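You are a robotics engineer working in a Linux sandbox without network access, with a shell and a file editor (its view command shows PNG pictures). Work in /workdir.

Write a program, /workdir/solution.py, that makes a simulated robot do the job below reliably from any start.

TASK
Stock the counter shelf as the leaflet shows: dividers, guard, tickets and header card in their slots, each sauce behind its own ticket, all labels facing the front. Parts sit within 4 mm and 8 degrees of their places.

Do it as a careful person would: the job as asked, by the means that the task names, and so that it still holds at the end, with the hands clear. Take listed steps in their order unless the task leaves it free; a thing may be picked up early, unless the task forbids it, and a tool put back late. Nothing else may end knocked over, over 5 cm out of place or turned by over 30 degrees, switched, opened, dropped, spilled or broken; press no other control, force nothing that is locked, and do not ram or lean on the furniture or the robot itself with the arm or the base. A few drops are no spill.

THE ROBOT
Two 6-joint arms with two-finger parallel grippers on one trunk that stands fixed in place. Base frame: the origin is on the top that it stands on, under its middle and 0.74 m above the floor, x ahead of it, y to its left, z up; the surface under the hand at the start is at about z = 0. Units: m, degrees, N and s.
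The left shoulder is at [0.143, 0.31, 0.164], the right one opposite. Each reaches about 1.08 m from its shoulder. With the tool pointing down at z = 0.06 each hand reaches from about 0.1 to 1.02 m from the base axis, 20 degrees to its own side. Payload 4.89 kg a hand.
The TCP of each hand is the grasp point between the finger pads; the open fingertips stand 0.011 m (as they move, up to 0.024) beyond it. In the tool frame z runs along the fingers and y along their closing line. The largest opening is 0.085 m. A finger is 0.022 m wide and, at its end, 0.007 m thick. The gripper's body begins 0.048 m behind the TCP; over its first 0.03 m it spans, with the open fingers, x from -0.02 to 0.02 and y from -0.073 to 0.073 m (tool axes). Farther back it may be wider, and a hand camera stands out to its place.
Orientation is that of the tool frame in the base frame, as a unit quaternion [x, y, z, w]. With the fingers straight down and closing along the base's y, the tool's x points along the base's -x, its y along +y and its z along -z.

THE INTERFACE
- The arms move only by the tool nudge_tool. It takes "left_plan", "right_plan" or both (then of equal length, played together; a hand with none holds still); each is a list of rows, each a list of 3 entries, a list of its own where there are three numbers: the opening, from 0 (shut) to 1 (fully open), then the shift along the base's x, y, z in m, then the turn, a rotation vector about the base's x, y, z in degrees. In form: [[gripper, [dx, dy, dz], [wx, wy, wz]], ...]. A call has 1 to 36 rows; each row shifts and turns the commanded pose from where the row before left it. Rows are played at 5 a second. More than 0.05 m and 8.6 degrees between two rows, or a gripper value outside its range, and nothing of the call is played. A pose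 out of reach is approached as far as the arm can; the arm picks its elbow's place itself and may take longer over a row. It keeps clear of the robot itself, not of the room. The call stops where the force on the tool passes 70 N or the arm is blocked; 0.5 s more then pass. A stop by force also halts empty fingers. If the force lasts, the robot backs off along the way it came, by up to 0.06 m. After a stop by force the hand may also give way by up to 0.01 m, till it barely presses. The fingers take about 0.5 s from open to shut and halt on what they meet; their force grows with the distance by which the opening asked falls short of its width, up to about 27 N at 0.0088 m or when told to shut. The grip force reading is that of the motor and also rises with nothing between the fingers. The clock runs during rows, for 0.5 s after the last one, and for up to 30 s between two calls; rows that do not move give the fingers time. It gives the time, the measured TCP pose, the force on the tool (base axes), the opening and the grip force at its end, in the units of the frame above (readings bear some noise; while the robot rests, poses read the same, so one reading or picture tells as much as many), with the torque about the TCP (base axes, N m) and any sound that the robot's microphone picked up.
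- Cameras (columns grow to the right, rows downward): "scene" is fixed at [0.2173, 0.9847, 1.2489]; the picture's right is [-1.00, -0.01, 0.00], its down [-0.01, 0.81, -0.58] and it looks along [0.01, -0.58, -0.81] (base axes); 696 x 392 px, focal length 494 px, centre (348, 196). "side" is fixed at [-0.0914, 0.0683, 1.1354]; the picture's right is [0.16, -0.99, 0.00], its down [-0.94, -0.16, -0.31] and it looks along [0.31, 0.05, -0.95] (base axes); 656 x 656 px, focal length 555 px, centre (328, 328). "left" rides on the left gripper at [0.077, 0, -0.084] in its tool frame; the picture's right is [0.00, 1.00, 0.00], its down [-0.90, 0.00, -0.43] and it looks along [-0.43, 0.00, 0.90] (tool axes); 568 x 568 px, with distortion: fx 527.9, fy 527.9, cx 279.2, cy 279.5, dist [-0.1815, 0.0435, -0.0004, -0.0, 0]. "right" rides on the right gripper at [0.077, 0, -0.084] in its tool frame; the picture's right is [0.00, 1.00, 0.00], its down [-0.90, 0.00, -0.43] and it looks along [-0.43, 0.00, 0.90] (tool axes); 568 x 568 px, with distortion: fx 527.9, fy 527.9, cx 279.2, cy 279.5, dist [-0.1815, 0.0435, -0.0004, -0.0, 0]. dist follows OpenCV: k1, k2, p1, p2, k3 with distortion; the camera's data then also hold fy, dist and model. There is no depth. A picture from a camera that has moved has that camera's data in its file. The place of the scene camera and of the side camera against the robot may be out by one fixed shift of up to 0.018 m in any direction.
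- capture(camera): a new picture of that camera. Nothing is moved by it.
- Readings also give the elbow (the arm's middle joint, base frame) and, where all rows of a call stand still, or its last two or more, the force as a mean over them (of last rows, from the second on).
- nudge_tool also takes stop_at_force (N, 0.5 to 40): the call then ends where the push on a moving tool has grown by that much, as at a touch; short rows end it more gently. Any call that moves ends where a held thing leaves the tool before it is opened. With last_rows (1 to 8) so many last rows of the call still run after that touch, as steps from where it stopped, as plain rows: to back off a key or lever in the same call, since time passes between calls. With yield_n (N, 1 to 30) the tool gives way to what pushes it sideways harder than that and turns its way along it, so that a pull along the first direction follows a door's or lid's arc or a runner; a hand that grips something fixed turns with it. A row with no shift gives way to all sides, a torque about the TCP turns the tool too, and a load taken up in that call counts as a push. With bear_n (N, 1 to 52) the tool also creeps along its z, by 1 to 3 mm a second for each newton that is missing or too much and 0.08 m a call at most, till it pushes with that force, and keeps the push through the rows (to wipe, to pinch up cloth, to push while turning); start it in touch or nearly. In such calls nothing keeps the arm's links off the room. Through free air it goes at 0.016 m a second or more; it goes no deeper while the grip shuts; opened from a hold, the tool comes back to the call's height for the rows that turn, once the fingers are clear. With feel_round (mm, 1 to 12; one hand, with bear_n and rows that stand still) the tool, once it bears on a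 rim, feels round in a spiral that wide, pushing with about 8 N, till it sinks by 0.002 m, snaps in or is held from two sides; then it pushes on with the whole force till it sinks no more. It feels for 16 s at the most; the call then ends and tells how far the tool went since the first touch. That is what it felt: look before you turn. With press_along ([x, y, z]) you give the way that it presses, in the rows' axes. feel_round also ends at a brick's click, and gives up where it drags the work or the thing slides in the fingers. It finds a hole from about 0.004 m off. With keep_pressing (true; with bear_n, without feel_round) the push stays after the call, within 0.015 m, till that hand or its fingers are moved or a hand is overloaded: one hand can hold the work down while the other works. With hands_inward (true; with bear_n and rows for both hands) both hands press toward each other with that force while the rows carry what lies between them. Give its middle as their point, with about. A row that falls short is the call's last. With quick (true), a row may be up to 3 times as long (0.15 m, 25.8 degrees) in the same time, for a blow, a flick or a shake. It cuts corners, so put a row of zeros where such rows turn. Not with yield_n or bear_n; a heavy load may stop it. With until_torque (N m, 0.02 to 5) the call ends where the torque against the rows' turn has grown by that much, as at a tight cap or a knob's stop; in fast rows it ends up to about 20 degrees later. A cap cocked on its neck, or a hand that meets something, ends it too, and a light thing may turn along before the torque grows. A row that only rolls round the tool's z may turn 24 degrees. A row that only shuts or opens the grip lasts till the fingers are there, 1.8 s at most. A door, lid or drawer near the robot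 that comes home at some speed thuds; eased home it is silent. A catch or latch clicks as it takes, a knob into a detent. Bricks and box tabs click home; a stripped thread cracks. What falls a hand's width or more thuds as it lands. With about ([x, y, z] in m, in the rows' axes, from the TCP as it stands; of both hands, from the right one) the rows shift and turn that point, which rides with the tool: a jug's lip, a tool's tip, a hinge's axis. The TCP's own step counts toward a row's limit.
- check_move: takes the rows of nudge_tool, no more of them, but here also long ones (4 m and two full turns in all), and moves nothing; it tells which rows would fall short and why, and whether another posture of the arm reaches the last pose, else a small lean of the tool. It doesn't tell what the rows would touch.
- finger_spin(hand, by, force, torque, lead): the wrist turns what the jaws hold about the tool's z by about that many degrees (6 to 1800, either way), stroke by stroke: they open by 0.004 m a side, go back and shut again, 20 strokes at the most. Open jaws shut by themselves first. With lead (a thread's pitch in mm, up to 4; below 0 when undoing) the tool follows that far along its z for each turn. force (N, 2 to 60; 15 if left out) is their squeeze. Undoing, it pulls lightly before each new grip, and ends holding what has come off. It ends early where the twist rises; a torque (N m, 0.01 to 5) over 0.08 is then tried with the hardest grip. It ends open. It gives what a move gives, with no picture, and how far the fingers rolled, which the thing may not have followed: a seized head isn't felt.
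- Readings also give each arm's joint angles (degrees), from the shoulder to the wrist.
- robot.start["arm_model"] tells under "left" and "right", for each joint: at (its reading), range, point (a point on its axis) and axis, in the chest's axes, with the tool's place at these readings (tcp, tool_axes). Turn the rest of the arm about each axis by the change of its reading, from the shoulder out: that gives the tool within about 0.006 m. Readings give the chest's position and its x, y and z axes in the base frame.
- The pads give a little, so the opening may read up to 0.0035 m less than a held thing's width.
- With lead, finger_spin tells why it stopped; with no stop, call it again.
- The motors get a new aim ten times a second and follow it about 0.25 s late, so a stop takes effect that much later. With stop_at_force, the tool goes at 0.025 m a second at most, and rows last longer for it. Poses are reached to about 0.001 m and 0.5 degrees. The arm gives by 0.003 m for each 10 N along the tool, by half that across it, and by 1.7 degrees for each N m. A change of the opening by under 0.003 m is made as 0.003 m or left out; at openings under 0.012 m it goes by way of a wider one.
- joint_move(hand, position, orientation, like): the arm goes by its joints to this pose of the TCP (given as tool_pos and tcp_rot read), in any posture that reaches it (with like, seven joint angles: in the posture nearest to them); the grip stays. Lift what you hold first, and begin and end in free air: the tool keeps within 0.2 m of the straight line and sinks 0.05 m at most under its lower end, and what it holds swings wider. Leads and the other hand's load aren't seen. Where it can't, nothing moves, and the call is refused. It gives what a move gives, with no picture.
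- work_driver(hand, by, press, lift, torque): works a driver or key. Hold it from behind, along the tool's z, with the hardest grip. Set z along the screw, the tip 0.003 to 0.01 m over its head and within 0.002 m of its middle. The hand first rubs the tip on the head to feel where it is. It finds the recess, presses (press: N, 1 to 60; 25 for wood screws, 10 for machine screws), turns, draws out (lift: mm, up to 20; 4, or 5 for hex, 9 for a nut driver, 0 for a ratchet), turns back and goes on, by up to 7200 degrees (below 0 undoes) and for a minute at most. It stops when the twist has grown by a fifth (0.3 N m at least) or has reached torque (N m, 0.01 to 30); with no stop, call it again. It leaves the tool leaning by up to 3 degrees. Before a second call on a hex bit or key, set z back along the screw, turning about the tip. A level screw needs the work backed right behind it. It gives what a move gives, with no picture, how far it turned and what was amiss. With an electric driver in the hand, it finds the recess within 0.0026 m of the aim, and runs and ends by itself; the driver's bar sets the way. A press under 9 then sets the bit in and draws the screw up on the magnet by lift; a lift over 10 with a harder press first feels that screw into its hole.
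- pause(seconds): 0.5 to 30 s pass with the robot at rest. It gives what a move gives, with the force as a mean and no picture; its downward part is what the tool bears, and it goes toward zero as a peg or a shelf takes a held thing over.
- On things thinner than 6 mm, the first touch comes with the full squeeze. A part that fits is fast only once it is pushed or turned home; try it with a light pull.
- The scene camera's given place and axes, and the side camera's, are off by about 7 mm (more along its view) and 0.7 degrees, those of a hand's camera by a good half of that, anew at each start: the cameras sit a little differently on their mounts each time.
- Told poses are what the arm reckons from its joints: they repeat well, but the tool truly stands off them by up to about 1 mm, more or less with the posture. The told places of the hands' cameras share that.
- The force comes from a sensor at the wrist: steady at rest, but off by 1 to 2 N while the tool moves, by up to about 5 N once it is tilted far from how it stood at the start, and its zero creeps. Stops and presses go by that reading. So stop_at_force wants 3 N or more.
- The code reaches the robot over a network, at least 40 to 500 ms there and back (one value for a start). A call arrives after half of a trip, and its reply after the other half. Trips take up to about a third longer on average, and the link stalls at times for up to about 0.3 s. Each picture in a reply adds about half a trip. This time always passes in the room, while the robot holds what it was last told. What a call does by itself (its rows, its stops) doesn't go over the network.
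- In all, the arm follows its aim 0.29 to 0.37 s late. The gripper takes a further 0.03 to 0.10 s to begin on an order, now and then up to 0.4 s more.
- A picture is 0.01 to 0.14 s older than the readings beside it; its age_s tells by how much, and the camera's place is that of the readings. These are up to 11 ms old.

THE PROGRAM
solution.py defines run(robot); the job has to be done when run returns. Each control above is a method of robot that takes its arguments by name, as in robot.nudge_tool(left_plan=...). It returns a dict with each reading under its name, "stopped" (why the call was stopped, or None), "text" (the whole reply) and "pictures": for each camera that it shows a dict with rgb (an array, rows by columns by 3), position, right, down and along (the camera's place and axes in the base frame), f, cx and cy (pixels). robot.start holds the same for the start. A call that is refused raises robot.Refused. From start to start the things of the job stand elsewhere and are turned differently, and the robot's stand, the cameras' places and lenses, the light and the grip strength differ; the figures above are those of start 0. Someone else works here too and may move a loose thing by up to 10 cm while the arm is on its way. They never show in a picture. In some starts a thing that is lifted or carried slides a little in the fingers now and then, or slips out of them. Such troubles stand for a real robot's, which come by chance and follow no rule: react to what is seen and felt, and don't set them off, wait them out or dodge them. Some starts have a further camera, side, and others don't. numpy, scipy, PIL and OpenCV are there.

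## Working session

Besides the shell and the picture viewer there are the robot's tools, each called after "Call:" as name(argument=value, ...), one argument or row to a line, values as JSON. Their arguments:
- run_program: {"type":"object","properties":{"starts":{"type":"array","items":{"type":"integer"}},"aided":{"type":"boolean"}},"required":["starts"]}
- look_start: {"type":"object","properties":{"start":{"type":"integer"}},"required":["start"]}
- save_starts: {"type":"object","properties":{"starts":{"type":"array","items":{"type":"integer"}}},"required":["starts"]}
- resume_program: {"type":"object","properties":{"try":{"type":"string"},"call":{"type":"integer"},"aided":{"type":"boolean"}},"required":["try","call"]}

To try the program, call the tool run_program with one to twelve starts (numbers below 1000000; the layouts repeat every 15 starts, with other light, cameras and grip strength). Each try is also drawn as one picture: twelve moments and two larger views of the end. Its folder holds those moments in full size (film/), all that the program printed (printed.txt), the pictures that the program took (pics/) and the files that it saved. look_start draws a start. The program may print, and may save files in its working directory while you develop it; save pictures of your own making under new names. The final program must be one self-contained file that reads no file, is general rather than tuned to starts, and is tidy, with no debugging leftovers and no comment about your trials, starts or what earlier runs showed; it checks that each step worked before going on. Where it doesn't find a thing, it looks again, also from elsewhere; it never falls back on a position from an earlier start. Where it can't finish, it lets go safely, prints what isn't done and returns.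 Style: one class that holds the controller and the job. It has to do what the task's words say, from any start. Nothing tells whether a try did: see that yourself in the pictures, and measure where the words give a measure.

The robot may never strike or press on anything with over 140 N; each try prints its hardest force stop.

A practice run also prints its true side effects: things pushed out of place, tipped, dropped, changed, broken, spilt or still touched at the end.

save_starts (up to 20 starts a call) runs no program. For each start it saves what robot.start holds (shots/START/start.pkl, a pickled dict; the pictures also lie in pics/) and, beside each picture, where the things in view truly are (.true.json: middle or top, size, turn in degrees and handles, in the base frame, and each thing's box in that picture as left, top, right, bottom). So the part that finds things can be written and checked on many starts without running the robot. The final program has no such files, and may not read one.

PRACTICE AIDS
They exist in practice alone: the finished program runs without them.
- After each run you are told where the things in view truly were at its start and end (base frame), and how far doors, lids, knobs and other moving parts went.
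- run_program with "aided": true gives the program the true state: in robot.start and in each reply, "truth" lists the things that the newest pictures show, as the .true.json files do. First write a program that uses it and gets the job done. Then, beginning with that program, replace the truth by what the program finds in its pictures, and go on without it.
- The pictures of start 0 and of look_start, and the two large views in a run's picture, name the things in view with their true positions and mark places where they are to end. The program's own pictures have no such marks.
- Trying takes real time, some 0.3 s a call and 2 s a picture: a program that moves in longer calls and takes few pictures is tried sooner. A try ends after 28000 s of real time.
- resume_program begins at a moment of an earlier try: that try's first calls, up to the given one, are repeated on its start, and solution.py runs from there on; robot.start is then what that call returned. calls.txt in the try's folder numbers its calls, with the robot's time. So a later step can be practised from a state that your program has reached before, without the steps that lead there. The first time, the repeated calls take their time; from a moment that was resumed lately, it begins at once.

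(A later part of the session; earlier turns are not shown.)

```bash
cd /workdir; cat src/64_look.py src/65_survey.py
```

```text
    # ---- looking

    def picture(self, hand):
        shot = self.robot.capture(camera=hand)['pictures'][hand]
        camera = np.eye(4)
        camera[:3] = np.c_[shot['right'], shot['down'], shot['along'], 1000 * np.array(shot['position'])]
        view = SimpleNamespace(rgb=shot['rgb'], smooth=cv2.GaussianBlur(shot['rgb'].astype(np.float32), (0, 0), 0.7),
                               tool=self.tool(hand), camera=camera, mount=self.mount[hand], lens=shot['dist'],
                               focal=shot['f'], centre=np.array([shot['cx'], shot['cy']]))
        spheres = []
        for arm in HANDS:
            links, fingers = arm_spheres(arm, self.joints(arm)) * [1, 1, 1, 0.92], hand_spheres(round(self.opening(arm)))
            if arm == hand:
                links, fingers = links[:21], fingers[fingers[:, 0] < 40]
            spheres += [links, carry(self.tool(arm), fingers + [0, 0, 0, 2.5 if view.mount.any() else 5])]
        view.open = open_pixels(view, np.concatenate(spheres))
        view.white = np.percentile(view.smooth[view.open > 0].mean(1), 85)
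        return view

    def glance(self, hand, target):
        """Turn the wrist alone until its camera faces a point, and take a picture."""
        now = self.posture(hand)
        wrists = np.array(list(product(range(0, 141, 5), range(30, 151, 5), range(-165, 166, 15))))
        joints = np.c_[np.tile(now[:3], (len(wrists), 1)), wrists]
        poses = skeleton(hand, joints)[3]
        eyes = poses @ CAMERA @ turn(y=6)
        astray = unit(target - eyes[:, :3, 3]) - eyes[:, :3, 2]
        cost = 100 * dot(astray, astray) + poses[:, 2, 1] ** 2 + (1 + poses[:, 2, 2]) ** 2 + ((wrists[:, 2] - now[5]) / 500) ** 2
        for goal in joints[np.argsort(cost)[:40]]:
            way = np.r_[[now], joint_line(now, goal)]
            room = self.room(hand, way, **self.setting(hand))
            if room.min() >= min(room[0], ROOMY / 2) and self.follow(hand, [way]):
                break
        return self.picture(hand)

    def blocked(self, hand, joints, target, skip):
        """For which postures something stands between the hand's camera and a point."""
        eyes = (skeleton(hand, joints)[3] @ CAMERA)[:, :3, 3]
        hidden = np.zeros(len(eyes), bool)
        for links in (arm_spheres(hand, joints)[:, :21], arm_spheres(OTHER[hand], self.joints(OTHER[hand]))):
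            hidden |= (segment_distance(links[..., :3], eyes[:, None], target) < links[..., 3] + 15).any(1)
        for thing in self.things:
            if thing is not skip:
                back = invert(thing.pose)
                hidden |= hides(thing.kind, apply(back, eyes), apply(back, target))
        return hidden

    def face(self, hand, target, distance, yaws, slant=CAMERA_SLANT, subject=None, idle=None):
        """Bring a camera to face a point from about this distance and slant, along one of some yaws; tells whether
        it did. The subject does not count as hiding the point; idle is a posture that the other arm needs next."""
        self.rise(hand)
        self.set_grip(hand, FULL_OPENING)
        wishes = np.array(list(product(range(-180, 180, 15), (-20, -10, 0, 10), (1, 1.25, 1.6))), float)
        wishes[:, 0] += yaws[0]
        poses = np.array([gaze(target, yaw, slant + more, distance * times) for yaw, more, times in wishes])
        joints = joints_for(hand, poses)
        room = self.room(hand, joints, high=True, **self.setting(hand))
        if idle is not None:
            room = np.minimum(room, self.room(hand, joints, idle=idle, **self.setting(hand)))
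        fits = room > ROOMY / 2
        wishes, poses, joints = wishes[fits], poses[fits], joints[fits]
        cost = np.abs(wishes[:, 1]) / 12 + 4 * wishes[:, 2] + np.abs(joints - self.posture(hand)).max(1, initial=0) / 150
        cost += 5 * self.blocked(hand, joints, target, subject) + np.abs(wrap(wishes[:, :1] - yaws)).min(1) / 25
        for _ in range(min(len(cost), 8)):
            pose = poses[cost.argmin()]
            if self.travel(hand, pose):
                return True
            cost += 5 * (np.linalg.norm(poses[:, :3, 3] - pose[:3, 3], axis=1) < 90)
        return False

    def look_round(self, thing, point, distance, yaws, slant=CAMERA_SLANT, far_hand=False):
        """Pictures of a point of a thing along each of some yaws of the thing, by the nearer hand or the other."""
        target = apply(thing.pose, point)
        hand = 'left' if (target[1] > 0) != far_hand else 'right'
        self.park(OTHER[hand])
        shoot = self.shelf_picture if thing is self.shelf else self.picture
        return [shoot(hand) for yaw in yaws if self.face(hand, target, distance, [yaw_of(thing.pose) + yaw], slant, thing)]

    def refit(self, views, thing, spread, reach=8, pivot=(0, 0, 0)):
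        """Fit a thing to views; gives the share of its edges that match, or 0 where too few show."""
        (count, match), = fit(views, [thing], self.things, spread, reach, pivot) if views else [(0, 0)]
        return match if count > 10 else 0.0

    def shelf_picture(self, hand):
        """A picture, with its camera and tool shifted so that the shelf shows where it is known to be."""
        view, known = self.picture(hand), self.shelf.pose
        match = self.refit([view], self.shelf, [2, 2, 2, 0.1, 0.1, 0.4], 12, (0, 0, 60))
        error, self.shelf.pose = known @ invert(self.shelf.pose), known
        if match > 0.3:
            view.camera, view.tool = error @ view.camera, error @ view.tool
        return view

    def calibrate(self, hand):
        """Learn how a hand's camera sits, from the shelf as it shows from all round."""
        self.park(OTHER[hand])
        heading = yaw_of(self.shelf.pose)
        posts = (0, 340, 135), (60, 215, 75), (0, 300, 0), (-60, 215, -75), (0, 340, -135)
        views = [self.picture(hand) for y, distance, yaw in posts
                 if self.face(hand, apply(self.shelf.pose, [-15, y, 60]), distance, [heading + yaw], subject=self.shelf)]
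        require(len(views) > 2, 'too few views of the shelf')
        for reach in (12, 0):
            (_, match), = fit(views, [self.shelf], self.things, [3, 3, 0.2, 0.02, 0.02, 0.5], reach, calibrate=True)
        require(match > 0.5, 'cannot make out the shelf')
    # ---- taking stock of the counter

    def riders(self, fixture):
        return [thing for thing in self.things if stands_on(fixture, thing)]

    def move_with_riders(self, fixture, pose):
        move = pose @ invert(fixture.pose)
        for thing in self.riders(fixture) + [fixture]:
            thing.pose = move @ thing.pose

    def find_fixture(self, kind, views):
        parts, yaws, least = SOUGHT[kind]
        others = [fixture for fixture in self.fixture.values() if fixture.kind != kind]
        scores = plan_scores(without(views, others), parts, yaws)
        for score, pose in plan_peaks(scores, yaws, 4, 60):
            thing = new_thing(kind, pose @ parts[0][1])
            if kind == 'shelf':
                for mount in self.mount.values():
                    mount[:] = 0
                (count, match), = fit(views, [thing], [], [4, 4, 0.3, 0, 0, 1], 12, calibrate=True)
            else:
                (count, match), = fit(views, [thing], others, [8, 8, 0, 0, 0, 2], 16)
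            if score > 0.8 * scores.max() and count > 300 and match > least:
                return thing
        return None

    def find_jars(self, views, kind, count, middle, radius):
        """Up to so many upright jars of a kind within a radius of a point, at its level."""
        found = []
        for score, pose in jar_peaks(views, kind, count + 2, middle, radius):
            jar = new_thing(kind, pose)
            if middle[2] < 10:
                jar.pose[2, 3] = 4 * stands_on(self.fixture['tray'], jar)
            if score > 0.05 and all(distance_to(other, pose[:3, 3] + 20 * UP) > 12 for other in self.things if other.kind in JARS):
                found.append((score, self.refit(views, jar, [5, 5, 0, 0, 0, 0], 10), jar))
        return [jar for score, match, jar in sorted(found, key=lambda one: -one[0] * one[1]) if match > 0.42][:count]

    def find_sauces(self, views):
        """Find anew the sauces that are not on the shelf yet, on the tray or near it. Tells whether all are there."""
        self.things = [thing for thing in self.things if thing.kind not in JARS or stands_on(self.shelf, thing)]
        views = without(views, [self.shelf, self.fixture['leaflet']])
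        for kind in SAUCES:
            for radius in (150, 300):
                if self.missing(kind):
                    self.things += self.find_jars(views, kind, self.missing(kind), apply(self.fixture['tray'].pose, 4 * UP), radius)
        return not any(map(self.missing, SAUCES))

    def missing(self, name):
        return len(self.places[name]) - sum(thing.name == name for thing in self.things)

    def survey(self):
        """Find everything from high above. The shoulders keep still until it is known what stands round them."""
        def rise(lean, elbow):
            for hand in HANDS:
                now = self.posture(hand)
                self.follow(hand, [np.r_[[now], joint_line(now, np.r_[now[0], lean, elbow, lean + elbow, 90, now[5]])]])

        def seek(what, finder):
            for lean, elbow, x in ((-4, 50, 400), (-20, 85, 200), (5, 45, 600), (None, None, None)):
                found = finder()
                if found:
                    return found
                require(x, f'cannot find the {what}')
                rise(lean, elbow)
                views.extend(self.glance(hand, np.array([x, y, 40])) for hand in HANDS for y in (-350, 0, 350))

        rise(*HIGH)
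        views = [self.glance(hand, np.array([x, SIDE[hand] * y, 40])) for hand in HANDS
                 for x, y in ((290, 400), (290, 130), (290, -140), (290, -420), (560, -330))]
        for kind in FIXTURES:
            self.fixture[kind] = seek(kind, lambda: self.find_fixture(kind, views))
            self.things.append(self.fixture[kind])
        self.things += [new_thing(kind, self.fixture['rack'].pose @ pose) for kind, pose in SOUGHT['rack'][0][1:]]
        # Which ticket is which is a guess until each is held up and read.
        for ticket, sauce in zip(self.things[-len(SAUCES):], SAUCES):
            ticket.name = sauce + ' ticket'
        self.rack_home = self.fixture['rack'].pose
        seek('sauces', lambda: self.find_sauces(views))

    def read_leaflet(self):
        """Learn from the leaflet's view from above which sauce belongs in which lane."""
        leaflet = self.fixture['leaflet']
        for distance, yaw, far_hand in ((260, 90, False), (340, 120, False), (340, 60, True)):
            views = self.look_round(leaflet, [135, 0, 75], distance, [yaw], 45, far_hand)
            self.refit(views, leaflet, [6, 1, 2, 0.5, 0, 1.5], 25)
            colours = [colour_at(views, leaflet, [(x + a, y, z + b) for x, y, z in lane for a, b in product((-4, 0, 4), repeat=2)],
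                                 self.things) for lane in LEAFLET_LANES]
            lanes = all(colour is not None for colour in colours) and lane_order(colours)
            if lanes:
                self.places = places_for(lanes)
                return
        raise RuntimeError('cannot read the leaflet')

    def review(self, kind, yaws):
        """Close pictures from round the rack or the tray, by which it is found anew."""
        fixture = self.fixture[kind]
        for distance, far_hand in ((330, False), (480, False), (400, True), (330, False)):
            views = self.look_round(fixture, bounds_of(kind)[0] + 25 * UP, distance, yaws, 28, far_hand)
            found = views and self.find_fixture(kind, views)
            if found:
                moved = np.linalg.norm((found.pose - fixture.pose)[:3, 3])
                self.move_with_riders(fixture, found.pose)
                if moved < 30:
                    return views
        raise RuntimeError(f'cannot find the {kind} again')

    def measure(self, views, thing):
        """Fit a thing near where it was; if it matches poorly, also farther off, and a plate as leaning. Gives the match."""
        known, fits = thing.pose, []
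        for way, lean, reach in ((1.5, 1, 12), (3, 4, 25)):
            thing.pose = known
            if not upright(known):
                self.refit(views, thing, [way, way, way, lean, 1.5, 0.5], reach, bounds_of(thing.kind)[0])
            elif thing.kind in PLATES:
                self.refit(views, thing, [way, way, 0.3, lean, 0, 1], reach)
            else:
                self.refit(views, thing, [1.7 * way, 1.7 * way, 0.3, 0, 0, 0], reach)
            fits.append((self.refit(views, thing, np.zeros(6), 0) - 0.05 * len(fits), thing.pose))
            if fits[0][0] > 0.65:
                break
        match, thing.pose = max(fits, key=lambda one: one[0])
        return match

    def find_plate(self, views, plate):
        """Measure a plate in its holder, or else in one that was taken to be empty. Tells whether it shows."""
        rack, known = self.fixture['rack'], plate.pose
        holders = [rack.pose @ pose for kind, pose in SOUGHT['rack'][0][1:] if kind == plate.kind]
        for pose in [known] + [pose for pose in holders if not any(stands_at(other, pose) for other in self.riders(rack))]:
            plate.pose = pose
            if self.measure(views, plate) > 0.5:
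                return True
        plate.pose = known
        return False

    def rest_poses(self, views, thing, region):
        """Poses, each with its match, in which a dropped thing may have come to rest within a region of the plan."""
        bare = without(views, [other for other in self.things if other.kind not in FIXTURES and other is not thing])
        for tilt, levels in (JAR_RESTS if thing.kind in JARS else PLATE_RESTS).items():
            yaws = np.arange(0, 360 if tilt else 1 if thing.kind in JARS else 180, 3.0)
            for rest in (resting(thing.kind, tilt, level) for level in levels):
                for _, pose in plan_peaks(plan_scores(bare, [(thing.kind, rest)], yaws) * region, yaws, 3, 20):
                    thing.pose = pose @ rest
                    for spread, reach in (([5, 3, 3, 8, 1.5, 1], 20), ([1.5, 1.5, 1.5, 2, 1, 1], 8)):
                        (count, match), = fit(views, [thing], self.things, spread, reach, bounds_of(thing.kind)[0])
                    if not sinks_into(thing, self.things):
                        yield match * min(count / 200, 1), thing.pose

    def orient(self, views, thing, found, last):
        """Match and pose of a dropped thing, turned the way round that its corners, its colours and its last pose suggest."""
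        middle, fits = bounds_of(thing.kind)[0], []
        for flip in (turn(), turn(x=180), turn(y=180), turn(z=180)):
            thing.pose = found @ shift(*middle) @ flip @ shift(*-middle)
            match = self.refit(views, thing, [0.5] * 6, 0, middle) + 0.1 * semblance(views, thing, self.things)
            if thing.pose[2, 2] > -0.7:
                fits.append((match + 0.01 * dot(thing.pose[:3, 0], last[:3, 0]), thing.pose))
        return max(fits, key=lambda one: one[0])

    def find_astray(self, thing):
        """Seek a dropped thing, upright or fallen, round the pose in which it was last. Tells whether it shows."""
        last = thing.pose if thing.last is None else thing.last
        spot, fits = new_thing(thing.kind, stand(*last[:2, 3], yaw_of(last))), [(0.62, thing.pose)]
        thing.source = thing.pose if thing.source is None else thing.source
        for distance, radius in ((380, 150), (580, 330)):
            views = self.look_round(spot, 40 * UP, distance, (-135, -45, 45, 135))
            rests = sorted(self.rest_poses(views, thing, plan_disc(last[:3, 3], radius)), key=lambda one: -one[0])
            fits += [self.orient(views, thing, pose, last) for _, pose in rests[:4]]
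            match, thing.pose = max(fits, key=lambda one: one[0])
            if match > 0.78:
                break
        if thing.kind in JARS:
            self.read_label(thing, views, 0)
        return match > fits[0][0]

    def review_rack(self):
        """Measure the rack and the plates in it. Gives those that don't show."""
        views = self.review('rack', (-90, 0, 90, 180))
        return [plate for plate in self.riders(self.fixture['rack']) if plate.kind in PLATES and not self.find_plate(views, plate)]

    def read_ticket(self, ticket, view):
        """Tells whether a ticket can be read. If it is not the one that it was taken for, it trades names with that one."""
        sauce = ticket_sauce(view, ticket, self.things)
        for other in self.things:
            if other.name == f'{sauce} ticket' and not other.done:
                ticket.name, other.name = other.name, ticket.name
                require(other is ticket, f'this is the {ticket.name}')
                return True
        return False

    def read_label(self, jar, views, least=3):
        """Turn a jar, as it is known, to where its label shows, if that is at least so sure. Gives how sure it is."""
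        angle, lead = best_turn(sum(label_scores(view, jar, self.things) for view in views))
        if lead >= least:
            jar.pose = jar.pose @ turn(z=angle)
        return lead

    def review_tray(self):
        """Find the sauces on the tray and which way their labels face. Those that don't show are sought where they were."""
        views = self.review('tray', (-135, -45, 45, 135))
        before = [thing for thing in self.things if thing.kind in JARS and not stands_on(self.shelf, thing)]
        if not self.find_sauces(views):
            views += self.look_round(self.fixture['tray'], 40 * UP, 480, (-90, 0, 90, 180))
            self.find_sauces(views)
        jars = [thing for thing in self.things if thing.kind in JARS and not stands_on(self.shelf, thing)]
        for jar in jars:
            self.refit(views, jar, [3, 3, 0, 0, 0, 0])
        if min([self.read_label(jar, views) for jar in jars], default=9) < 5:
            views += self.look_round(self.fixture['tray'], 40 * UP, 300, (-90, 0, 90, 180), 40)
            for jar in jars:
                self.read_label(jar, views, 0)
        for jar in before:
            if self.missing(jar.kind) and not any(stands_at(other, jar.pose) for other in jars):
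                self.things += [jar] * self.find_astray(jar)
```

```bash
cd /workdir; cat src/70_carry.py src/80_job.py src/90_run.py
```

```text
    # ---- taking and placing one thing

    def holds(self, hand, thing):
        width = width_in(thing.kind, invert(thing.pose) @ self.tool(hand))
        return abs(self.opening(hand) - width) < (5 if thing.kind in JARS else 1.2 if width < 10 else 2.2)

    def grip_on(self, hand, thing, grasp):
        """Come over a thing, check where it is, and shut the fingers on it."""
        entry = grasp @ shift(z=-40) if is_pinch(grasp) else shift(z=40) @ grasp
        self.park(OTHER[hand])
        self.rise(hand)
        self.set_grip(hand, opening_for(thing.kind, grasp))
        way = self.way_up(hand, thing.pose @ entry, **self.setting(hand))
        require(self.travel(hand, skeleton(hand, way[:3][-1])[3]), f'no way to the {thing.name}')
        views = [self.picture(hand)]
        match = self.refit(views, thing, [1, 1, 0, 0, 0, 0.3], 8) if thing.kind == 'rack' else self.measure(views, thing)
        # A middling match may be that of a neighbour; it only counts once the rack has been looked at again.
        least = 0.3 if thing.kind not in PLATES else 0.45 if any(failed.thing is thing for failed in self.failures) else 0.65
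        require(match > least, f'the {thing.name} is not where it was')
        require(self.creep(hand, thing.pose @ entry, 8) and self.creep(hand, thing.pose @ grasp, 6),
                f'the fingers meet something at the {thing.name}')
        if is_pinch(grasp):
            self.pinch(hand, thing, width_in(thing.kind, grasp))
        else:
            self.set_grip(hand, 0)

    def pinch(self, hand, thing, width):
        """Shut the fingers on a fallen thing, as low down as they go; on a plate just enough, lest they ride over it."""
        if not self.creep(hand, self.aim[hand] @ shift(z=9), 3, 0.7):
            self.play(hand, [self.aim[hand] @ shift(z=tip_depth(self.grip[hand]) - tip_depth(width))])
        self.set_grip(hand, width - 3.5 if thing.kind in PLATES else 0)

    def take(self, hand, thing, grasp):
        self.grip_on(hand, thing, grasp)
        require(self.holds(hand, thing), f'the fingers miss the {thing.name}')
        held = invert(thing.pose) @ self.tool(hand)
        self.load[hand] = thing, held if is_pinch(grasp) else squared(held)
        if is_pinch(grasp) or upright(thing.pose):
            thing.source = self.tool(hand) @ invert(self.load[hand][1])
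        require(self.creep(hand, shift(z=LIFT) @ self.aim[hand], 15), f'the {thing.name} does not come free')

    def hand_over(self, plan):
        """Pinch a fallen thing up with one hand and take it over, by its top, with the other."""
        thing, hand, giver, source = plan.thing, plan.hand, OTHER[plan.hand], plan.thing.source
        self.take(giver, thing, plan.pinch)
        require(self.travel(giver, plan.meeting @ plan.pinch), f'no way with the {thing.name}')
        self.set_grip(hand, opening_for(thing.kind))
        require(self.travel(hand, thing.pose @ shift(z=APART) @ plan.grasp)
                and self.creep(hand, thing.pose @ shift(z=55) @ plan.grasp), f'no way to the {thing.name}')
        self.refit([self.picture(arm) for arm in HANDS], thing, [1.5, 1.5, 1.5, 2, 1, 1], 15, bounds_of(thing.kind)[0])
        require(self.creep(hand, thing.pose @ shift(z=45) @ plan.grasp) and self.creep(hand, thing.pose @ plan.grasp, 4, 3),
                f'the fingers meet something at the {thing.name}')
        self.set_grip(hand, 0)
        require(self.holds(hand, thing), f'the fingers miss the {thing.name}')
        self.load[hand], thing.source = (thing, squared(invert(thing.pose) @ self.tool(hand))), source
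        self.let_go(giver)
        self.creep(giver, self.aim[giver] @ shift(z=-APART), 8)
        self.park(giver)

    def let_go(self, hand):
        (thing, grasp), self.load[hand] = self.load[hand], None
        self.set_grip(hand, opening_for(thing.kind, grasp))

    def put_back(self, hand):
        """Put the held thing where it was taken from; if that fails, on what is below it."""
        thing, grasp = self.load[hand]
        home, slot = stand(*thing.source[:2, 3], yaw_of(thing.source), thing.source[2, 3]), 10 * (thing.kind in PLATES)
        if is_pinch(grasp):
            home, slot = thing.source, 0
        over = stands_at(thing, shift(z=LIFT) @ home) or self.travel(hand, shift(z=30) @ home @ grasp)
        if not (over and self.approach(hand, shift(z=slot + 4) @ home @ grasp) and self.slot_in(hand, home, slot)):
            self.creep(hand, shift(z=-thing.pose[2, 3]) @ self.aim[hand], 4, 2)
        self.let_go(hand)

    def fit_held(self, thing, pose, grasp, own, side):
        """Fit a held thing, from a guess of its pose, to the views of its own hand and of the other. Gives the match."""
        thing.pose = pose
        if thing.kind in PLATES:
            return self.refit([side], thing, [4, 0, 4, 0, 4, 0], 40, (grasp[0, 3], 0, size_of(thing.kind)[2]))
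        pivot = 0, 0, grasp[2, 3]
        self.refit([own], thing, [2, 2, 4, 0.2, 0.2, 0], 40, pivot)
        self.refit([own, side], thing, [1, 1, 1, 0.1, 0.1, 0], 12, pivot)
        if self.refit([side], thing, np.zeros(6), 0) < 0.4:
            self.refit([own, side], thing, [2, 2, 3, 4, 4, 0], 40, pivot)
        return np.mean([self.refit([view], thing, np.zeros(6), 0) for view in (own, side)])

    def sight(self, hand, least):
        """Measure how the held thing sits in the fingers: from above, and from the side with the other hand's camera.
        Tells whether it matches at least so well."""
        thing, grasp = self.load[hand]
        own, side = self.shelf_picture(hand), self.shelf_picture(OTHER[hand])
        guess = own.tool @ (shift(y=finger_offset(own)) @ invert(squared(grasp)) if thing.kind in PLATES else invert(grasp))
        fits = [(self.fit_held(thing, shift(z=-slide) @ guess, grasp, own, side) - slide / 300, thing.pose)
                for slide in (0, SLIDE)]
        match, thing.pose = max(fits, key=lambda one: one[0])
        if thing.kind in JARS:
            self.read_label(thing, [own, side])
        seen = match > least and (thing.kind != 'ticket' or self.read_ticket(thing, side))
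        self.load[hand] = thing, invert(thing.pose) @ self.tool(hand) if seen else grasp
        thing.pose = self.tool(hand) @ invert(self.load[hand][1])
        return seen

    def watch(self, hand, goal):
        """Bring the other hand to where it makes out the held thing."""
        thing, grasp = self.load[hand]
        faces = yaw_of(goal) + np.array([90, -90] if thing.kind in ('divider', 'guard', 'header') else [90])
        distance = 230 + 0.6 * size_of(thing.kind)[0]
        # The guard shows past the header card only from high up.
        slant = 38 if thing.kind == 'guard' else 55
        for farther, aside, lower, least in ((0, 0, 0, 0.57), (60, 25, -10, 0.57), (60, -25, 5, 0.45), (0, 0, -15, 0.3)):
            if self.face(OTHER[hand], thing.pose[:3, 3] + 15 * UP, distance + farther, faces + aside, slant + lower,
                         thing, joints_for(hand, goal @ grasp)) and self.sight(hand, least):
                return
        raise RuntimeError(f'cannot make out the {thing.name}')

    def height(self, hand, goal):
        """How far the held thing is above a pose."""
        return (self.load[hand][0].pose - goal)[2, 3]

    def push_home(self, hand, goal, slot=0):
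        """Lower the held thing till it bears, more firmly once it is in a slot of this depth. Tells whether it is down."""
        for _ in range(4):
            height = self.height(hand, goal)
            free = self.creep(hand, shift(z=-6 - height) @ self.aim[hand], 3 if height > slot - 3 else 8, 1.5)
            if free or self.height(hand, goal) > height - 0.5 or self.height(hand, goal) < 1.5:
                break
        return not free and self.height(hand, goal) < 3.5

    def slot_in(self, hand, goal, slot):
        """Push the held thing home, feeling for the slot if it meets the rim. Tells whether it is down."""
        for feel in (True, True, False):
            if self.push_home(hand, goal, slot):
                return True
            if not feel or self.height(hand, goal) > slot + 4:
                return False
            self.play(hand, [self.aim[hand]], rest=1, bear_n=6, feel_round=3, press_along=[0, 0, -1])
            self.aim[hand] = self.tool(hand)

    def seat_plate(self, hand, goal):
        """Slot a plate in; a divider is then slid to the back wall."""
        plate, grasp = self.load[hand]
        entry = goal @ shift(x=-3) if plate.kind == 'divider' else goal
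        down = self.approach(hand, shift(z=RIM[plate.kind] + 3) @ entry @ grasp) and self.slot_in(hand, goal, SLOT[plate.kind])
        if down and plate.kind == 'divider':
            self.creep(hand, shift(*9 * goal[:3, 0] + 0.5 * UP) @ self.aim[hand], 5, 1)
        return down

    def seat_guard(self, hand, goal):
        """The guard barely fits between the side walls: dip one end, feel for the wall, and slot it in by that measure."""
        guard, grasp = self.load[hand]
        dipped = goal @ shift(-4, 0, RIM['guard'] - 1) @ turn(y=4) @ grasp
        above = shift(z=HOVER + 2) @ dipped
        if not (self.creep(hand, above) and self.creep(hand, dipped, 3, 2)):
            return False
        free = self.creep(hand, shift(*10 * goal[:3, 0]) @ dipped, 3, 0.5)
        gap = SHELF_INSIDE - apply(invert(goal) @ guard.pose, [size_of('guard')[0] / 2, 0, 11])[0]
        self.play(hand, [dipped, dipped, above])
        if free or abs(gap) > 3.5:
            return False
        self.load[hand] = guard, shift(x=-gap) @ grasp
        return self.seat_plate(hand, goal)

    def seat_ticket(self, hand, goal):
        """Find the pocket by leaning the ticket on its back, which stands higher than the pane in front."""
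        back, grasp = goal[:3, 1], self.load[hand][1]
        if not (self.approach(hand, goal @ shift(0, -1.2, RIM['ticket'] + 3) @ grasp)
                and self.creep(hand, shift(z=SLOT['ticket'] + 1.7 - self.height(hand, goal)) @ self.aim[hand], 3, 1)):
            return False
        self.creep(hand, shift(*3.2 * back) @ self.aim[hand], 3, 0.5)
        if not self.creep(hand, shift(z=-7) @ self.aim[hand], 4, 1):
            return False
        self.play(hand, [shift(*-dot(back, (self.load[hand][0].pose - goal)[:3, 3]) * back) @ self.aim[hand]])
        return self.push_home(hand, goal, SLOT['ticket'])

    def seat_jar(self, hand, goal):
        jar, grasp = self.load[hand]
        astray = wrap(yaw_of(jar.pose) - yaw_of(goal))
        goal = goal @ turn(z=astray) if abs(astray) > 15 else goal
        return (self.creep(hand, shift(z=RIM[jar.kind] + 10) @ goal @ grasp) and self.approach(hand, shift(z=14) @ goal @ grasp)
                and self.push_home(hand, goal))

    def check_place(self, thing, views):
        """Measure a thing that stands on the shelf, and note whether it is as it should be. Tells whether it shows."""
        place = min((self.shelf.pose @ place for place in self.places[thing.name]),
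                    key=lambda place: np.linalg.norm((place - thing.pose)[:3, 3]))
        if thing.kind in PLATES:
            thing.pose = place
            match = self.refit(views, thing, [2, 0.3, 2, 1, 1.5, 0.2], 15)
        else:
            thing.pose = stand(*thing.pose[:2, 3], yaw_of(thing.pose), place[2, 3])
            match = self.refit(views, thing, [2, 2, 0, 0, 0, 0], 25)
            self.read_label(thing, views)
        move, spin = step_between(place, thing.pose)
        shows = match > (0.55 if thing.kind in PLATES else 0.45)
        thing.done = shows and np.linalg.norm(move) < 3.2 and np.linalg.norm(spin) < 6
        return shows

    def inspect(self, things):
        """Measure things on the shelf from its front. Tells whether they all show."""
        self.withdraw()
        views = self.look_round(self.shelf, [-20, 0, 70], 330, (50, 0, -50), 42)
        return all([self.check_place(thing, views) for thing in things])

    def deliver(self, plan):
        """Take a thing to its place while the other hand watches."""
        thing, hand, goal, watcher = plan.thing, plan.hand, plan.goal, OTHER[plan.hand]
        hover = hover_over(thing.kind, goal)
        seat = {'divider': self.seat_plate, 'header': self.seat_plate, 'guard': self.seat_guard,
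                'ticket': self.seat_ticket}.get(thing.kind, self.seat_jar)
        if plan.pinch is None:
            self.take(hand, thing, plan.grasp)
        else:
            self.hand_over(plan)
        ways = islice(self.routes(hand, self.aim[hand], hover @ self.load[hand][1], **self.setting(hand)), 4)
        require(self.follow(hand, chain(ways, [np.r_[[self.posture(hand)], plan.way[1:]]])), f'no way with the {thing.name}')
        for along in (0, 0.9, -0.9, 0, 1.8, -1.8, None):
            require(along is not None, f'the {thing.name} does not go into its place')
            self.watch(hand, goal)
            if seat(hand, goal @ shift(x=along)):
                break
            self.creep(hand, shift(z=-self.height(hand, hover)) @ self.aim[hand], 15)
        self.let_go(hand)
        self.creep(hand, shift(z=RIM[thing.kind] + HOVER) @ self.aim[hand], 8)
        shows = self.check_place(thing, [self.shelf_picture(eye) for eye in (watcher, hand)[:1 + (thing.kind in JARS)]])
        self.park(watcher)
        self.rise(hand)
        require(shows or self.inspect([thing]), f'the {thing.name} does not show in its place')
    # ---- the job

    def goals_for(self, thing):
        """The poses in which a thing may be put next: at the place where it stands, else at a free one."""
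        places = [self.shelf.pose @ place for place in self.places[thing.name]]
        free = [pose for pose in places if not any(stands_at(other, pose) for other in self.things if other is not thing)]
        return [pose for pose in free if stands_at(thing, pose)] or (free[:1] if thing.kind in JARS else free)

    def next_plan(self, things):
        """A plan for the first of some things that has one. A jar may first be stood in its place turned another way."""
        for angle in (0, 60, -60, 120, -120):
            for thing in things:
                for goal in self.goals_for(thing) if thing.kind in JARS or angle == 0 else ():
                    plan = (thing.pose[2, 2] > 0.5 and self.plan_carry(thing, goal @ turn(z=angle))
                            or not upright(thing.pose) and self.plan_hand_over(thing, goal @ turn(z=angle)))
                    if plan:
                        return plan
        return None

    def rack_moves(self):
        """Poses of the rack, the nearest first, that are clear of all else and not far from where it stood at first."""
        rack = self.fixture['rack']
        middle = bounds_of('rack')[0] * [1, 1, 0]
        outline = np.array([(x, y, 4) for x in np.linspace(-153, 153, 21) for y in np.linspace(-22, 217, 17)])
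        feet = [(SHOULDER[hand][:2], FOOT - 10) for hand in HANDS] + [(np.zeros(2), 60)]
        others = [thing for thing in self.things if thing is not rack and not stands_on(rack, thing)]

        def room(pose):
            points = apply(pose, outline)
            return min([distance_to(thing, points).min() for thing in others]
                       + [np.linalg.norm(points[:, :2] - foot, axis=1).min() - radius for foot, radius in feet])

        least = min(room(rack.pose), 6)
        for way, angle, heading in product((12, 20, 28, 36), (0, 8, -8), range(0, 360, 30)):
            pose = shift(*apply(turn(z=heading), [way, 0, 0])) @ rack.pose @ shift(*middle) @ turn(z=angle) @ shift(*-middle)
            if room(pose) >= least and np.linalg.norm(apply(pose - self.rack_home, [middle, 0 * middle]), axis=1).max() < 42:
                yield pose

    def slide_rack(self, plates):
        """Slide the rack a little, by the ribs of an emptied holder, to where a hand gets at these plates."""
        rack, (grasps, costs) = self.fixture['rack'], grasps_of('rack')
        start, best = rack.pose, None
        before = {hand: self.grasp_room(hand, rack, start, grasps) for hand in HANDS}
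        usable = [{hand: grasps_of(plate.kind)[0][self.grasp_room(hand, plate, self.goals_for(plate)[0], grasps_of(plate.kind)[0]) > TIGHT]
                   for hand in HANDS} for plate in plates]
        for pose in list(self.rack_moves()):
            self.move_with_riders(rack, pose)
            rooms = [max(self.grasp_room(hand, plate, plate.pose, good[hand]).max(initial=0) for hand in HANDS)
                     for plate, good in zip(plates, usable)]
            gain = np.clip(np.array(rooms) - TIGHT, 0, 6) ** 0.5
            if gain.sum() > (best[0] + 0.1 if best else 0):
                for hand in HANDS:
                    room = np.minimum(before[hand], self.grasp_room(hand, rack, pose, grasps))
                    if room.max() > TIGHT:
                        best = gain.sum(), pose, hand, grasps[np.argmin(np.where(room > TIGHT, costs + 30 / room, np.inf))]
            self.move_with_riders(rack, start)
        require(best, f'no hand gets at the {plates[0].name}')
        _, pose, hand, grasp = best
        self.grip_on(hand, rack, grasp)
        self.creep(hand, pose @ invert(start) @ self.aim[hand], 20, 2)
        self.move_with_riders(rack, self.tool(hand) @ invert(grasp) if self.opening(hand) > 8 else rack.pose)
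        self.move_with_riders(rack, stand(*rack.pose[:2, 3], yaw_of(rack.pose)))
        self.set_grip(hand, opening_for('rack'))

    def withdraw(self):
        """Put down whatever is held and bring both arms out of the way."""
        for hand in sorted(HANDS, key=lambda hand: -self.tool(hand)[2, 3] + 1000 * bool(self.load[hand])):
            if self.load[hand]:
                self.attempt(self.put_back, hand)
                self.load[hand] = None
            if self.grip[hand] < max(self.opening(hand) - 1, 1):
                self.set_grip(hand, min(round(self.opening(hand)) + 12, FULL_OPENING))
            self.rise(hand)
            self.park(hand)

    def recover(self, thing):
        """After a mishap with a thing, find out where it and its fellows are."""
        self.withdraw()
        thing.last = thing.pose
        if stands_on(self.shelf, thing) and self.inspect([thing]):
            return
        thing.pose = thing.pose if thing.source is None else thing.source
        if thing.kind in JARS:
            self.review_tray()
            return
        for plate in self.review_rack() + [thing] * (not stands_on(self.fixture['rack'], thing)):
            require(self.find_astray(plate) or not self.review_rack(), f'cannot find the {plate.name}')

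    def complete(self, names):
        """Put everything of these names in its place."""
        for _ in range(30):
            for name in names:
                require(not self.missing(name), f'cannot find the {name}')
            things = [thing for name in names for thing in self.things if thing.name == name and not thing.done]
            if not things:
                return
            hopeful = [thing for thing in things if sum(failed.thing.name == thing.name for failed in self.failures) < 6]
            plan = self.next_plan(hopeful)
            if plan:
                if not self.attempt(self.deliver, plan):
                    self.recover(plan.thing)
                self.failures += [plan] * (not plan.thing.done)
                continue
            self.stalls += 1
            require(hopeful and self.stalls < 7, f'cannot get the {things[0].name} into its place')
            plates = [thing for thing in hopeful if thing.kind in PLATES and stands_on(self.fixture['rack'], thing)]
            if plates and self.attempt(self.slide_rack, plates):
                self.review_rack()
            else:
                self.recover(hopeful[0])
        raise RuntimeError('too many mishaps')

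    def attempt(self, step, *arguments):
        """Do a part of the job; tells whether it went through."""
        try:
            step(*arguments)
            return True
        except (RuntimeError, ValueError, cv2.error, self.robot.Refused) as trouble:
            print(f'Trouble: {trouble}.')
            return False

    def prepare(self):
        self.survey()
        for hand in HANDS:
            self.calibrate(hand)
        self.read_leaflet()
        self.review_rack()

    def stock(self):
        """Go through the leaflet's steps, look the shelf over, and put right what is amiss."""
        for _ in range(3):
            for names in STEPS:
                if names[0] in JARS and set(names) & set(self.undone()):
                    self.review_tray()
                self.complete(names)
            self.inspect([thing for thing in self.things if thing.done])
            if not self.undone():
                return

    def undone(self):
        return [name for name, places in self.places.items()
                if sum(thing.name == name and thing.done for thing in self.things) < len(places)]

    def work(self):
        if self.attempt(self.prepare):
            self.attempt(self.stock)
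        self.attempt(self.withdraw)
        print(f'Not done: {", ".join(self.undone())}.' if self.undone() else 'The shelf is stocked.')
def run(robot):
    Stocker(robot).work()
```

```bash
cd /workdir; cat dev/hooks.py; echo ------; cat dev/hooks_test.py; echo ------; cat dev/state.py; echo -----; cat dev/hooks_fail.py; echo -----; cat dev/hooks_scatter.py; ls runs
```

```text
import pickle,traceback,time
def tilt_of(pose): return np.degrees(np.arccos(np.clip(pose[2,2],-1,1)))
np.set_printoptions(precision=2,suppress=True,linewidth=170)
LOG=open('log.txt','w')
def log(*a): print(*a,file=LOG,flush=True)
def xyw(T): return np.r_[T[:3,3],yaw_of(T)].round(1)
_pic=Stocker.picture;NP=[0];TR=[[]]
class Spy:
    def __init__(s,r): s.r=r;s.n=0
    def __getattr__(s,k):
        f=getattr(s.r,k)
        if k not in('capture','nudge_tool','check_move','pause','joint_move'): return f
        def g(**a):
            s.n+=1;o=f(**a)
            if k=='capture': TR[0]=o.get('truth') or []
            if k=='check_move' and 'short' in o['text']: log('  check',o['text'][:300])
            return o
        return g
def picture(self,hand):
    v=_pic(self,hand);v.n=NP[0];NP[0]+=1
    d={k:x for k,x in vars(v).items() if k!='smooth'};d.update(hand=hand,truth=TR[0],reply={k:x for k,x in self.reply.items() if k not in('pictures','arm_model')},things=[(t.kind,t.pose) for t in self.things],load=self.load[hand] and (self.load[hand][0].kind,self.load[hand][1]))
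    d['state']=dict(things=self.things,mount=self.mount,aim=self.aim,grip=self.grip,rack_home=self.rack_home,places=self.places,call=self.robot.n)
    d['open']=np.packbits(d['open']);d['rgb']=cv2.imencode('.png',d['rgb'])[1]
    pickle.dump(d,open(f'v{v.n}.pkl','wb'));log('pic',v.n,hand,'t',self.reply['t'],'call',self.robot.n);return v
Stocker.picture=picture
_play=Stocker.play
def play(self,hand,poses,rest=2,**o):
    try: return _play(self,hand,poses,rest,**o)
    finally:
        m,w=step_between(poses[-1],self.tool(hand))
        log(f' play {hand[0]} n{len(poses)} t{self.reply["t"]:.0f}',poses[-1][:3,3].round(1),'err',m.round(1),w.round(2),'F',self.force(hand).round(1),'T',self.reply[hand+'_torque'],f'op {self.opening(hand):.1f}',o or '',(self.reply['stopped'] or '').replace('the force on the tool changed by as much as was asked','touch').split('; the commanded')[0],[l for l in self.reply['text'].split('\n') if 'sound' in l or 'short' in l or 'feel' in l or 'felt' in l] or '')
Stocker.play=play
def true_of(t):
    c=apply(t.pose,[0,0,size_of(t.kind)[2]/2]);L=[x for x in TR[0] if t.kind in x['name'] and ('ticket' in x['name'])==(t.kind=='ticket')]
    if not L: return ''
    x=min(L,key=lambda x:np.linalg.norm(1000*np.array(x['centre'])-c));return f"vs true {(c-1000*np.array(x['centre'])).round(1)} yaw {wrap(yaw_of(t.pose)-x['yaw']):.1f} tilt {x['tilt']}/{tilt_of(t.pose):.1f}"+(' '+x['name'] if t.kind=='ticket' else '')
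def brief(x):
    if isinstance(x,SimpleNamespace) and hasattr(x,'kind'): return x.name
    if isinstance(x,SimpleNamespace) and hasattr(x,'hand'): return f'{x.thing.name} {x.hand} {"" if x.pinch is None else (untwist(x.pinch).round(),xyw(x.meeting))} tilt {180-tilt_of(x.grasp):.0f} at {x.grasp[:3,3].round()}'
    if isinstance(x,SimpleNamespace): return f'v{getattr(x,"n","")}'
    if isinstance(x,(list,tuple)): return '['+','.join(map(brief,x))+']'
    if isinstance(x,np.ndarray) and x.shape==(4,4): return str(xyw(x))
    if isinstance(x,(float,np.floating)): return f'{x:.2f}'
    return str(x)
def spy(name,before=False,after=None,args=slice(None)):
    f=getattr(Stocker,name)
    def g(self,*a,**k):
        if before: log('>',name,*map(brief,a),'t',self.reply['t'],'call',self.robot.n)
        try: r=f(self,*a,**k)
        except RuntimeError as e: log('!!',name,e);raise
        if after is not None: log('<',name,*map(brief,a[args]),'=',brief(r),after(self,*a))
        return r
    setattr(Stocker,name,g)
def state(t): return f'{xyw(t.pose)} '+(true_of(t) if t.kind not in FIXTURES else '')
def everything(kinds): return lambda S,*a:''.join(f'\n    {t.name} {state(t)}' for t in S.things if t.kind in kinds and not t.done)
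spy('measure',False,lambda S,v,t:state(t))
for n in 'deliver recover slide_rack withdraw put_back read_leaflet'.split(): spy(n,True)
spy('survey',True,everything(list(FIXTURES)+list(JARS)))
spy('calibrate',True,lambda S,h:f'{S.mount[h]} shelf {xyw(S.shelf.pose)}')
spy('read_leaflet',False,lambda S:list(S.places))
spy('review_rack',True,everything(['rack']+list(PLATES)));spy('inspect',True);spy('find_astray',True,lambda S,p:state(p));spy('hand_over',True);spy('orient',False,lambda *a:'',slice(0,0));spy('review_tray',True,everything(['tray']+list(JARS)))
spy('refit',False,lambda S,v,t,*a:state(t),slice(0,2))
spy('read_label',False,lambda S,t,v,*a:state(t),slice(0,2))
spy("sight",False,lambda S,h,least:f'{state(S.load[h][0])} grasp {untwist(S.load[h][1]@DOWN).round(1)}')
spy('push_home',False,lambda S,h,g,*a:f'height {S.height(h,g):.1f}',slice(0,0))
for n in('seat_plate','seat_guard','seat_ticket','seat_jar'): spy(n,True,lambda S,h,g:f'{untwist(invert(g)@S.load[h][0].pose).round(1)}',slice(0,0))
spy('check_place',False,lambda S,t,v:f'done {t.done} {min((untwist(invert(S.shelf.pose@g)@t.pose).round(1) for g in S.places[t.name]),key=np.linalg.norm)} {true_of(t)}',slice(0,1))
spy('face',False,lambda *a:'',slice(0,4))
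_fo=finger_offset
def finger_offset(v):
    r=_fo(v);log('  finger',round(r,2));return r
_ts=ticket_sauce
def ticket_sauce(v,t,o):
    r=_ts(v,t,o);log('  reads',r);return r
def run(robot):
    try: Stocker(Spy(robot)).work()
    except Exception: traceback.print_exc(file=LOG);LOG.flush();print(traceback.format_exc()[-600:])
------
def work(self):
    restore(self)
    T=[t for t in self.things if t.source is not None]
    P={'sesame ticket':((253.9,-360.5,8.8),-110,90),'hot pot ticket':((210.8,-276.2,6.6),-105,106),'divider':((407.9,-345.8,20.5),-15,-91),'header':((322.3,-485.9,33),-15,68)}
    for t in T:
        c,yaw,tilt=P[t.name];t.pose=stand(c[0],c[1],yaw,c[2])@turn(x=tilt)@shift(z=-size_of(t.kind)[2]/2)
    for names in (('divider','header'),('sesame ticket',),('hot pot ticket',)): self.attempt(self.complete,names)
    self.withdraw()
Stocker.work=work
------
# state.py RUN N -> dev/hooks_state.py with restore(S); prints the call to resume at
import sys,pickle,base64,glob
d=pickle.load(open(f'/workdir/runs/{sys.argv[1]}/v{sys.argv[2]}.pkl','rb'));s=d['state']
def plain(t): return {k:(v.tolist() if hasattr(v,'tolist') else v) for k,v in vars(t).items()}
st=dict(things=[plain(t) for t in s['things']],mount={h:m.tolist() for h,m in s['mount'].items()},aim={h:m.tolist() for h,m in s['aim'].items()},grip={h:float(g) for h,g in s['grip'].items()},rack_home=s['rack_home'].tolist(),places={k:[p.tolist() for p in v] for k,v in s['places'].items()})
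open('/workdir/dev/hooks_state.py','w').write(f'''STATE={st!r}
def restore(S):
    A=lambda v: np.array(v) if isinstance(v,list) else v
    S.things=[SimpleNamespace(**{{'last':None,**{{k:A(v) for k,v in t.items()}}}}) for t in STATE['things']];S.fixture={{t.kind:t for t in S.things if t.kind in FIXTURES}}
    S.mount={{h:A(m) for h,m in STATE['mount'].items()}};S.aim={{h:A(m) for h,m in STATE['aim'].items()}};S.grip=dict(STATE['grip']);S.rack_home=A(STATE['rack_home']);S.places={{k:[A(p) for p in v] for k,v in STATE['places'].items()}}
''')
print('call',s['call'],'hand',d['hand'])
-----
_watch=Stocker.watch;SEEN=set()
def watch(self,hand,goal):
    _watch(self,hand,goal);k=self.load[hand][0].kind
    if k not in SEEN and k not in('sesame','hot pot'):
        SEEN.add(k);raise RuntimeError('made-up trouble with '+k)
Stocker.watch=watch
spy('put_back',False,lambda *a:'')
-----
def work(self):
    self.prepare();rng=np.random.default_rng(int(abs(self.fixture['rack'].pose[0,3])*1000))
    T=[t for t in self.things if t.kind=='ticket'];D=[t for t in self.things if t.kind=='divider'];B=[t for t in self.things if t.kind in('guard','header')]
    k=rng.integers(2);todo=[T[k],T[3-k],D[rng.integers(3)],B[rng.integers(2)]]
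    for t in todo:
        try:
            p=self.plan_carry(t,self.goals_for(t)[0])
            if not p: continue
            self.take(p.hand,t,p.grasp);s=rng.choice([-1,1]);up=rng.uniform(5,30)
            pose=t.pose@shift(rng.normal()*1,s*rng.uniform(1.5,4),up)@turn(x=rng.normal()*2)
            self.play(p.hand,line(self.aim[p.hand],pose@self.load[p.hand][1]));self.let_go(p.hand);last=t.pose;t.pose=t.source
            self.withdraw();V=self.look_round(t,40*UP,380,(-135,-45,45,135))
            log('DROP',t.name,[v.n for v in V],xyw(last),[x for x in TR[0] if t.kind in x['name'] and np.linalg.norm(1000*np.array(x['centre'])-t.pose[:3,3])<75 and x['tilt']>3])
        except RuntimeError as e: log('!!',e);self.withdraw()
Stocker.work=work
002_start1
003_start0
004_start0
005_start0
006_start6
007_start6
008_start1
009_start10
009_start4
010_start0
010_start1
010_start11
010_start12
010_start13
010_start2
010_start3
010_start5
010_start6
010_start7
010_start8
010_start9
011_start14
012_start1
013_start3
014_start3
015_start3
016_start3
017_start1
018_start0
018_start10
018_start11
018_start12
018_start14
018_start2
018_start4
018_start7
018_start8
018_start9
019_start0
019_start13
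019_start3
019_start5
020_start0
020_start1
020_start10
020_start12
020_start13
020_start14
020_start2
020_start4
020_start5
020_start6
020_start7
020_start8
021_start3
021_start4
022_start15
022_start17
022_start18
022_start19
022_start20
022_start21
022_start23
022_start24
022_start26
022_start27
022_start28
022_start29
023_start16
023_start17
023_start22
023_start25
024_start30
024_start31
024_start33
024_start34
024_start35
024_start36
025_start32
025_start37
025_start38
025_start39
025_start40
025_start41
025_start42
025_start43
025_start44
025_start45
025_start46
025_start49
026_start50
026_start51
026_start52
026_start53
026_start54
026_start55
026_start56
026_start57
026_start58
026_start59
026_start60
026_start61
027_start12
027_start14
027_start2
027_start3
027_start4
027_start7
028_start62
028_start63
029_start12
030_start4
031_start4
032_start12
```

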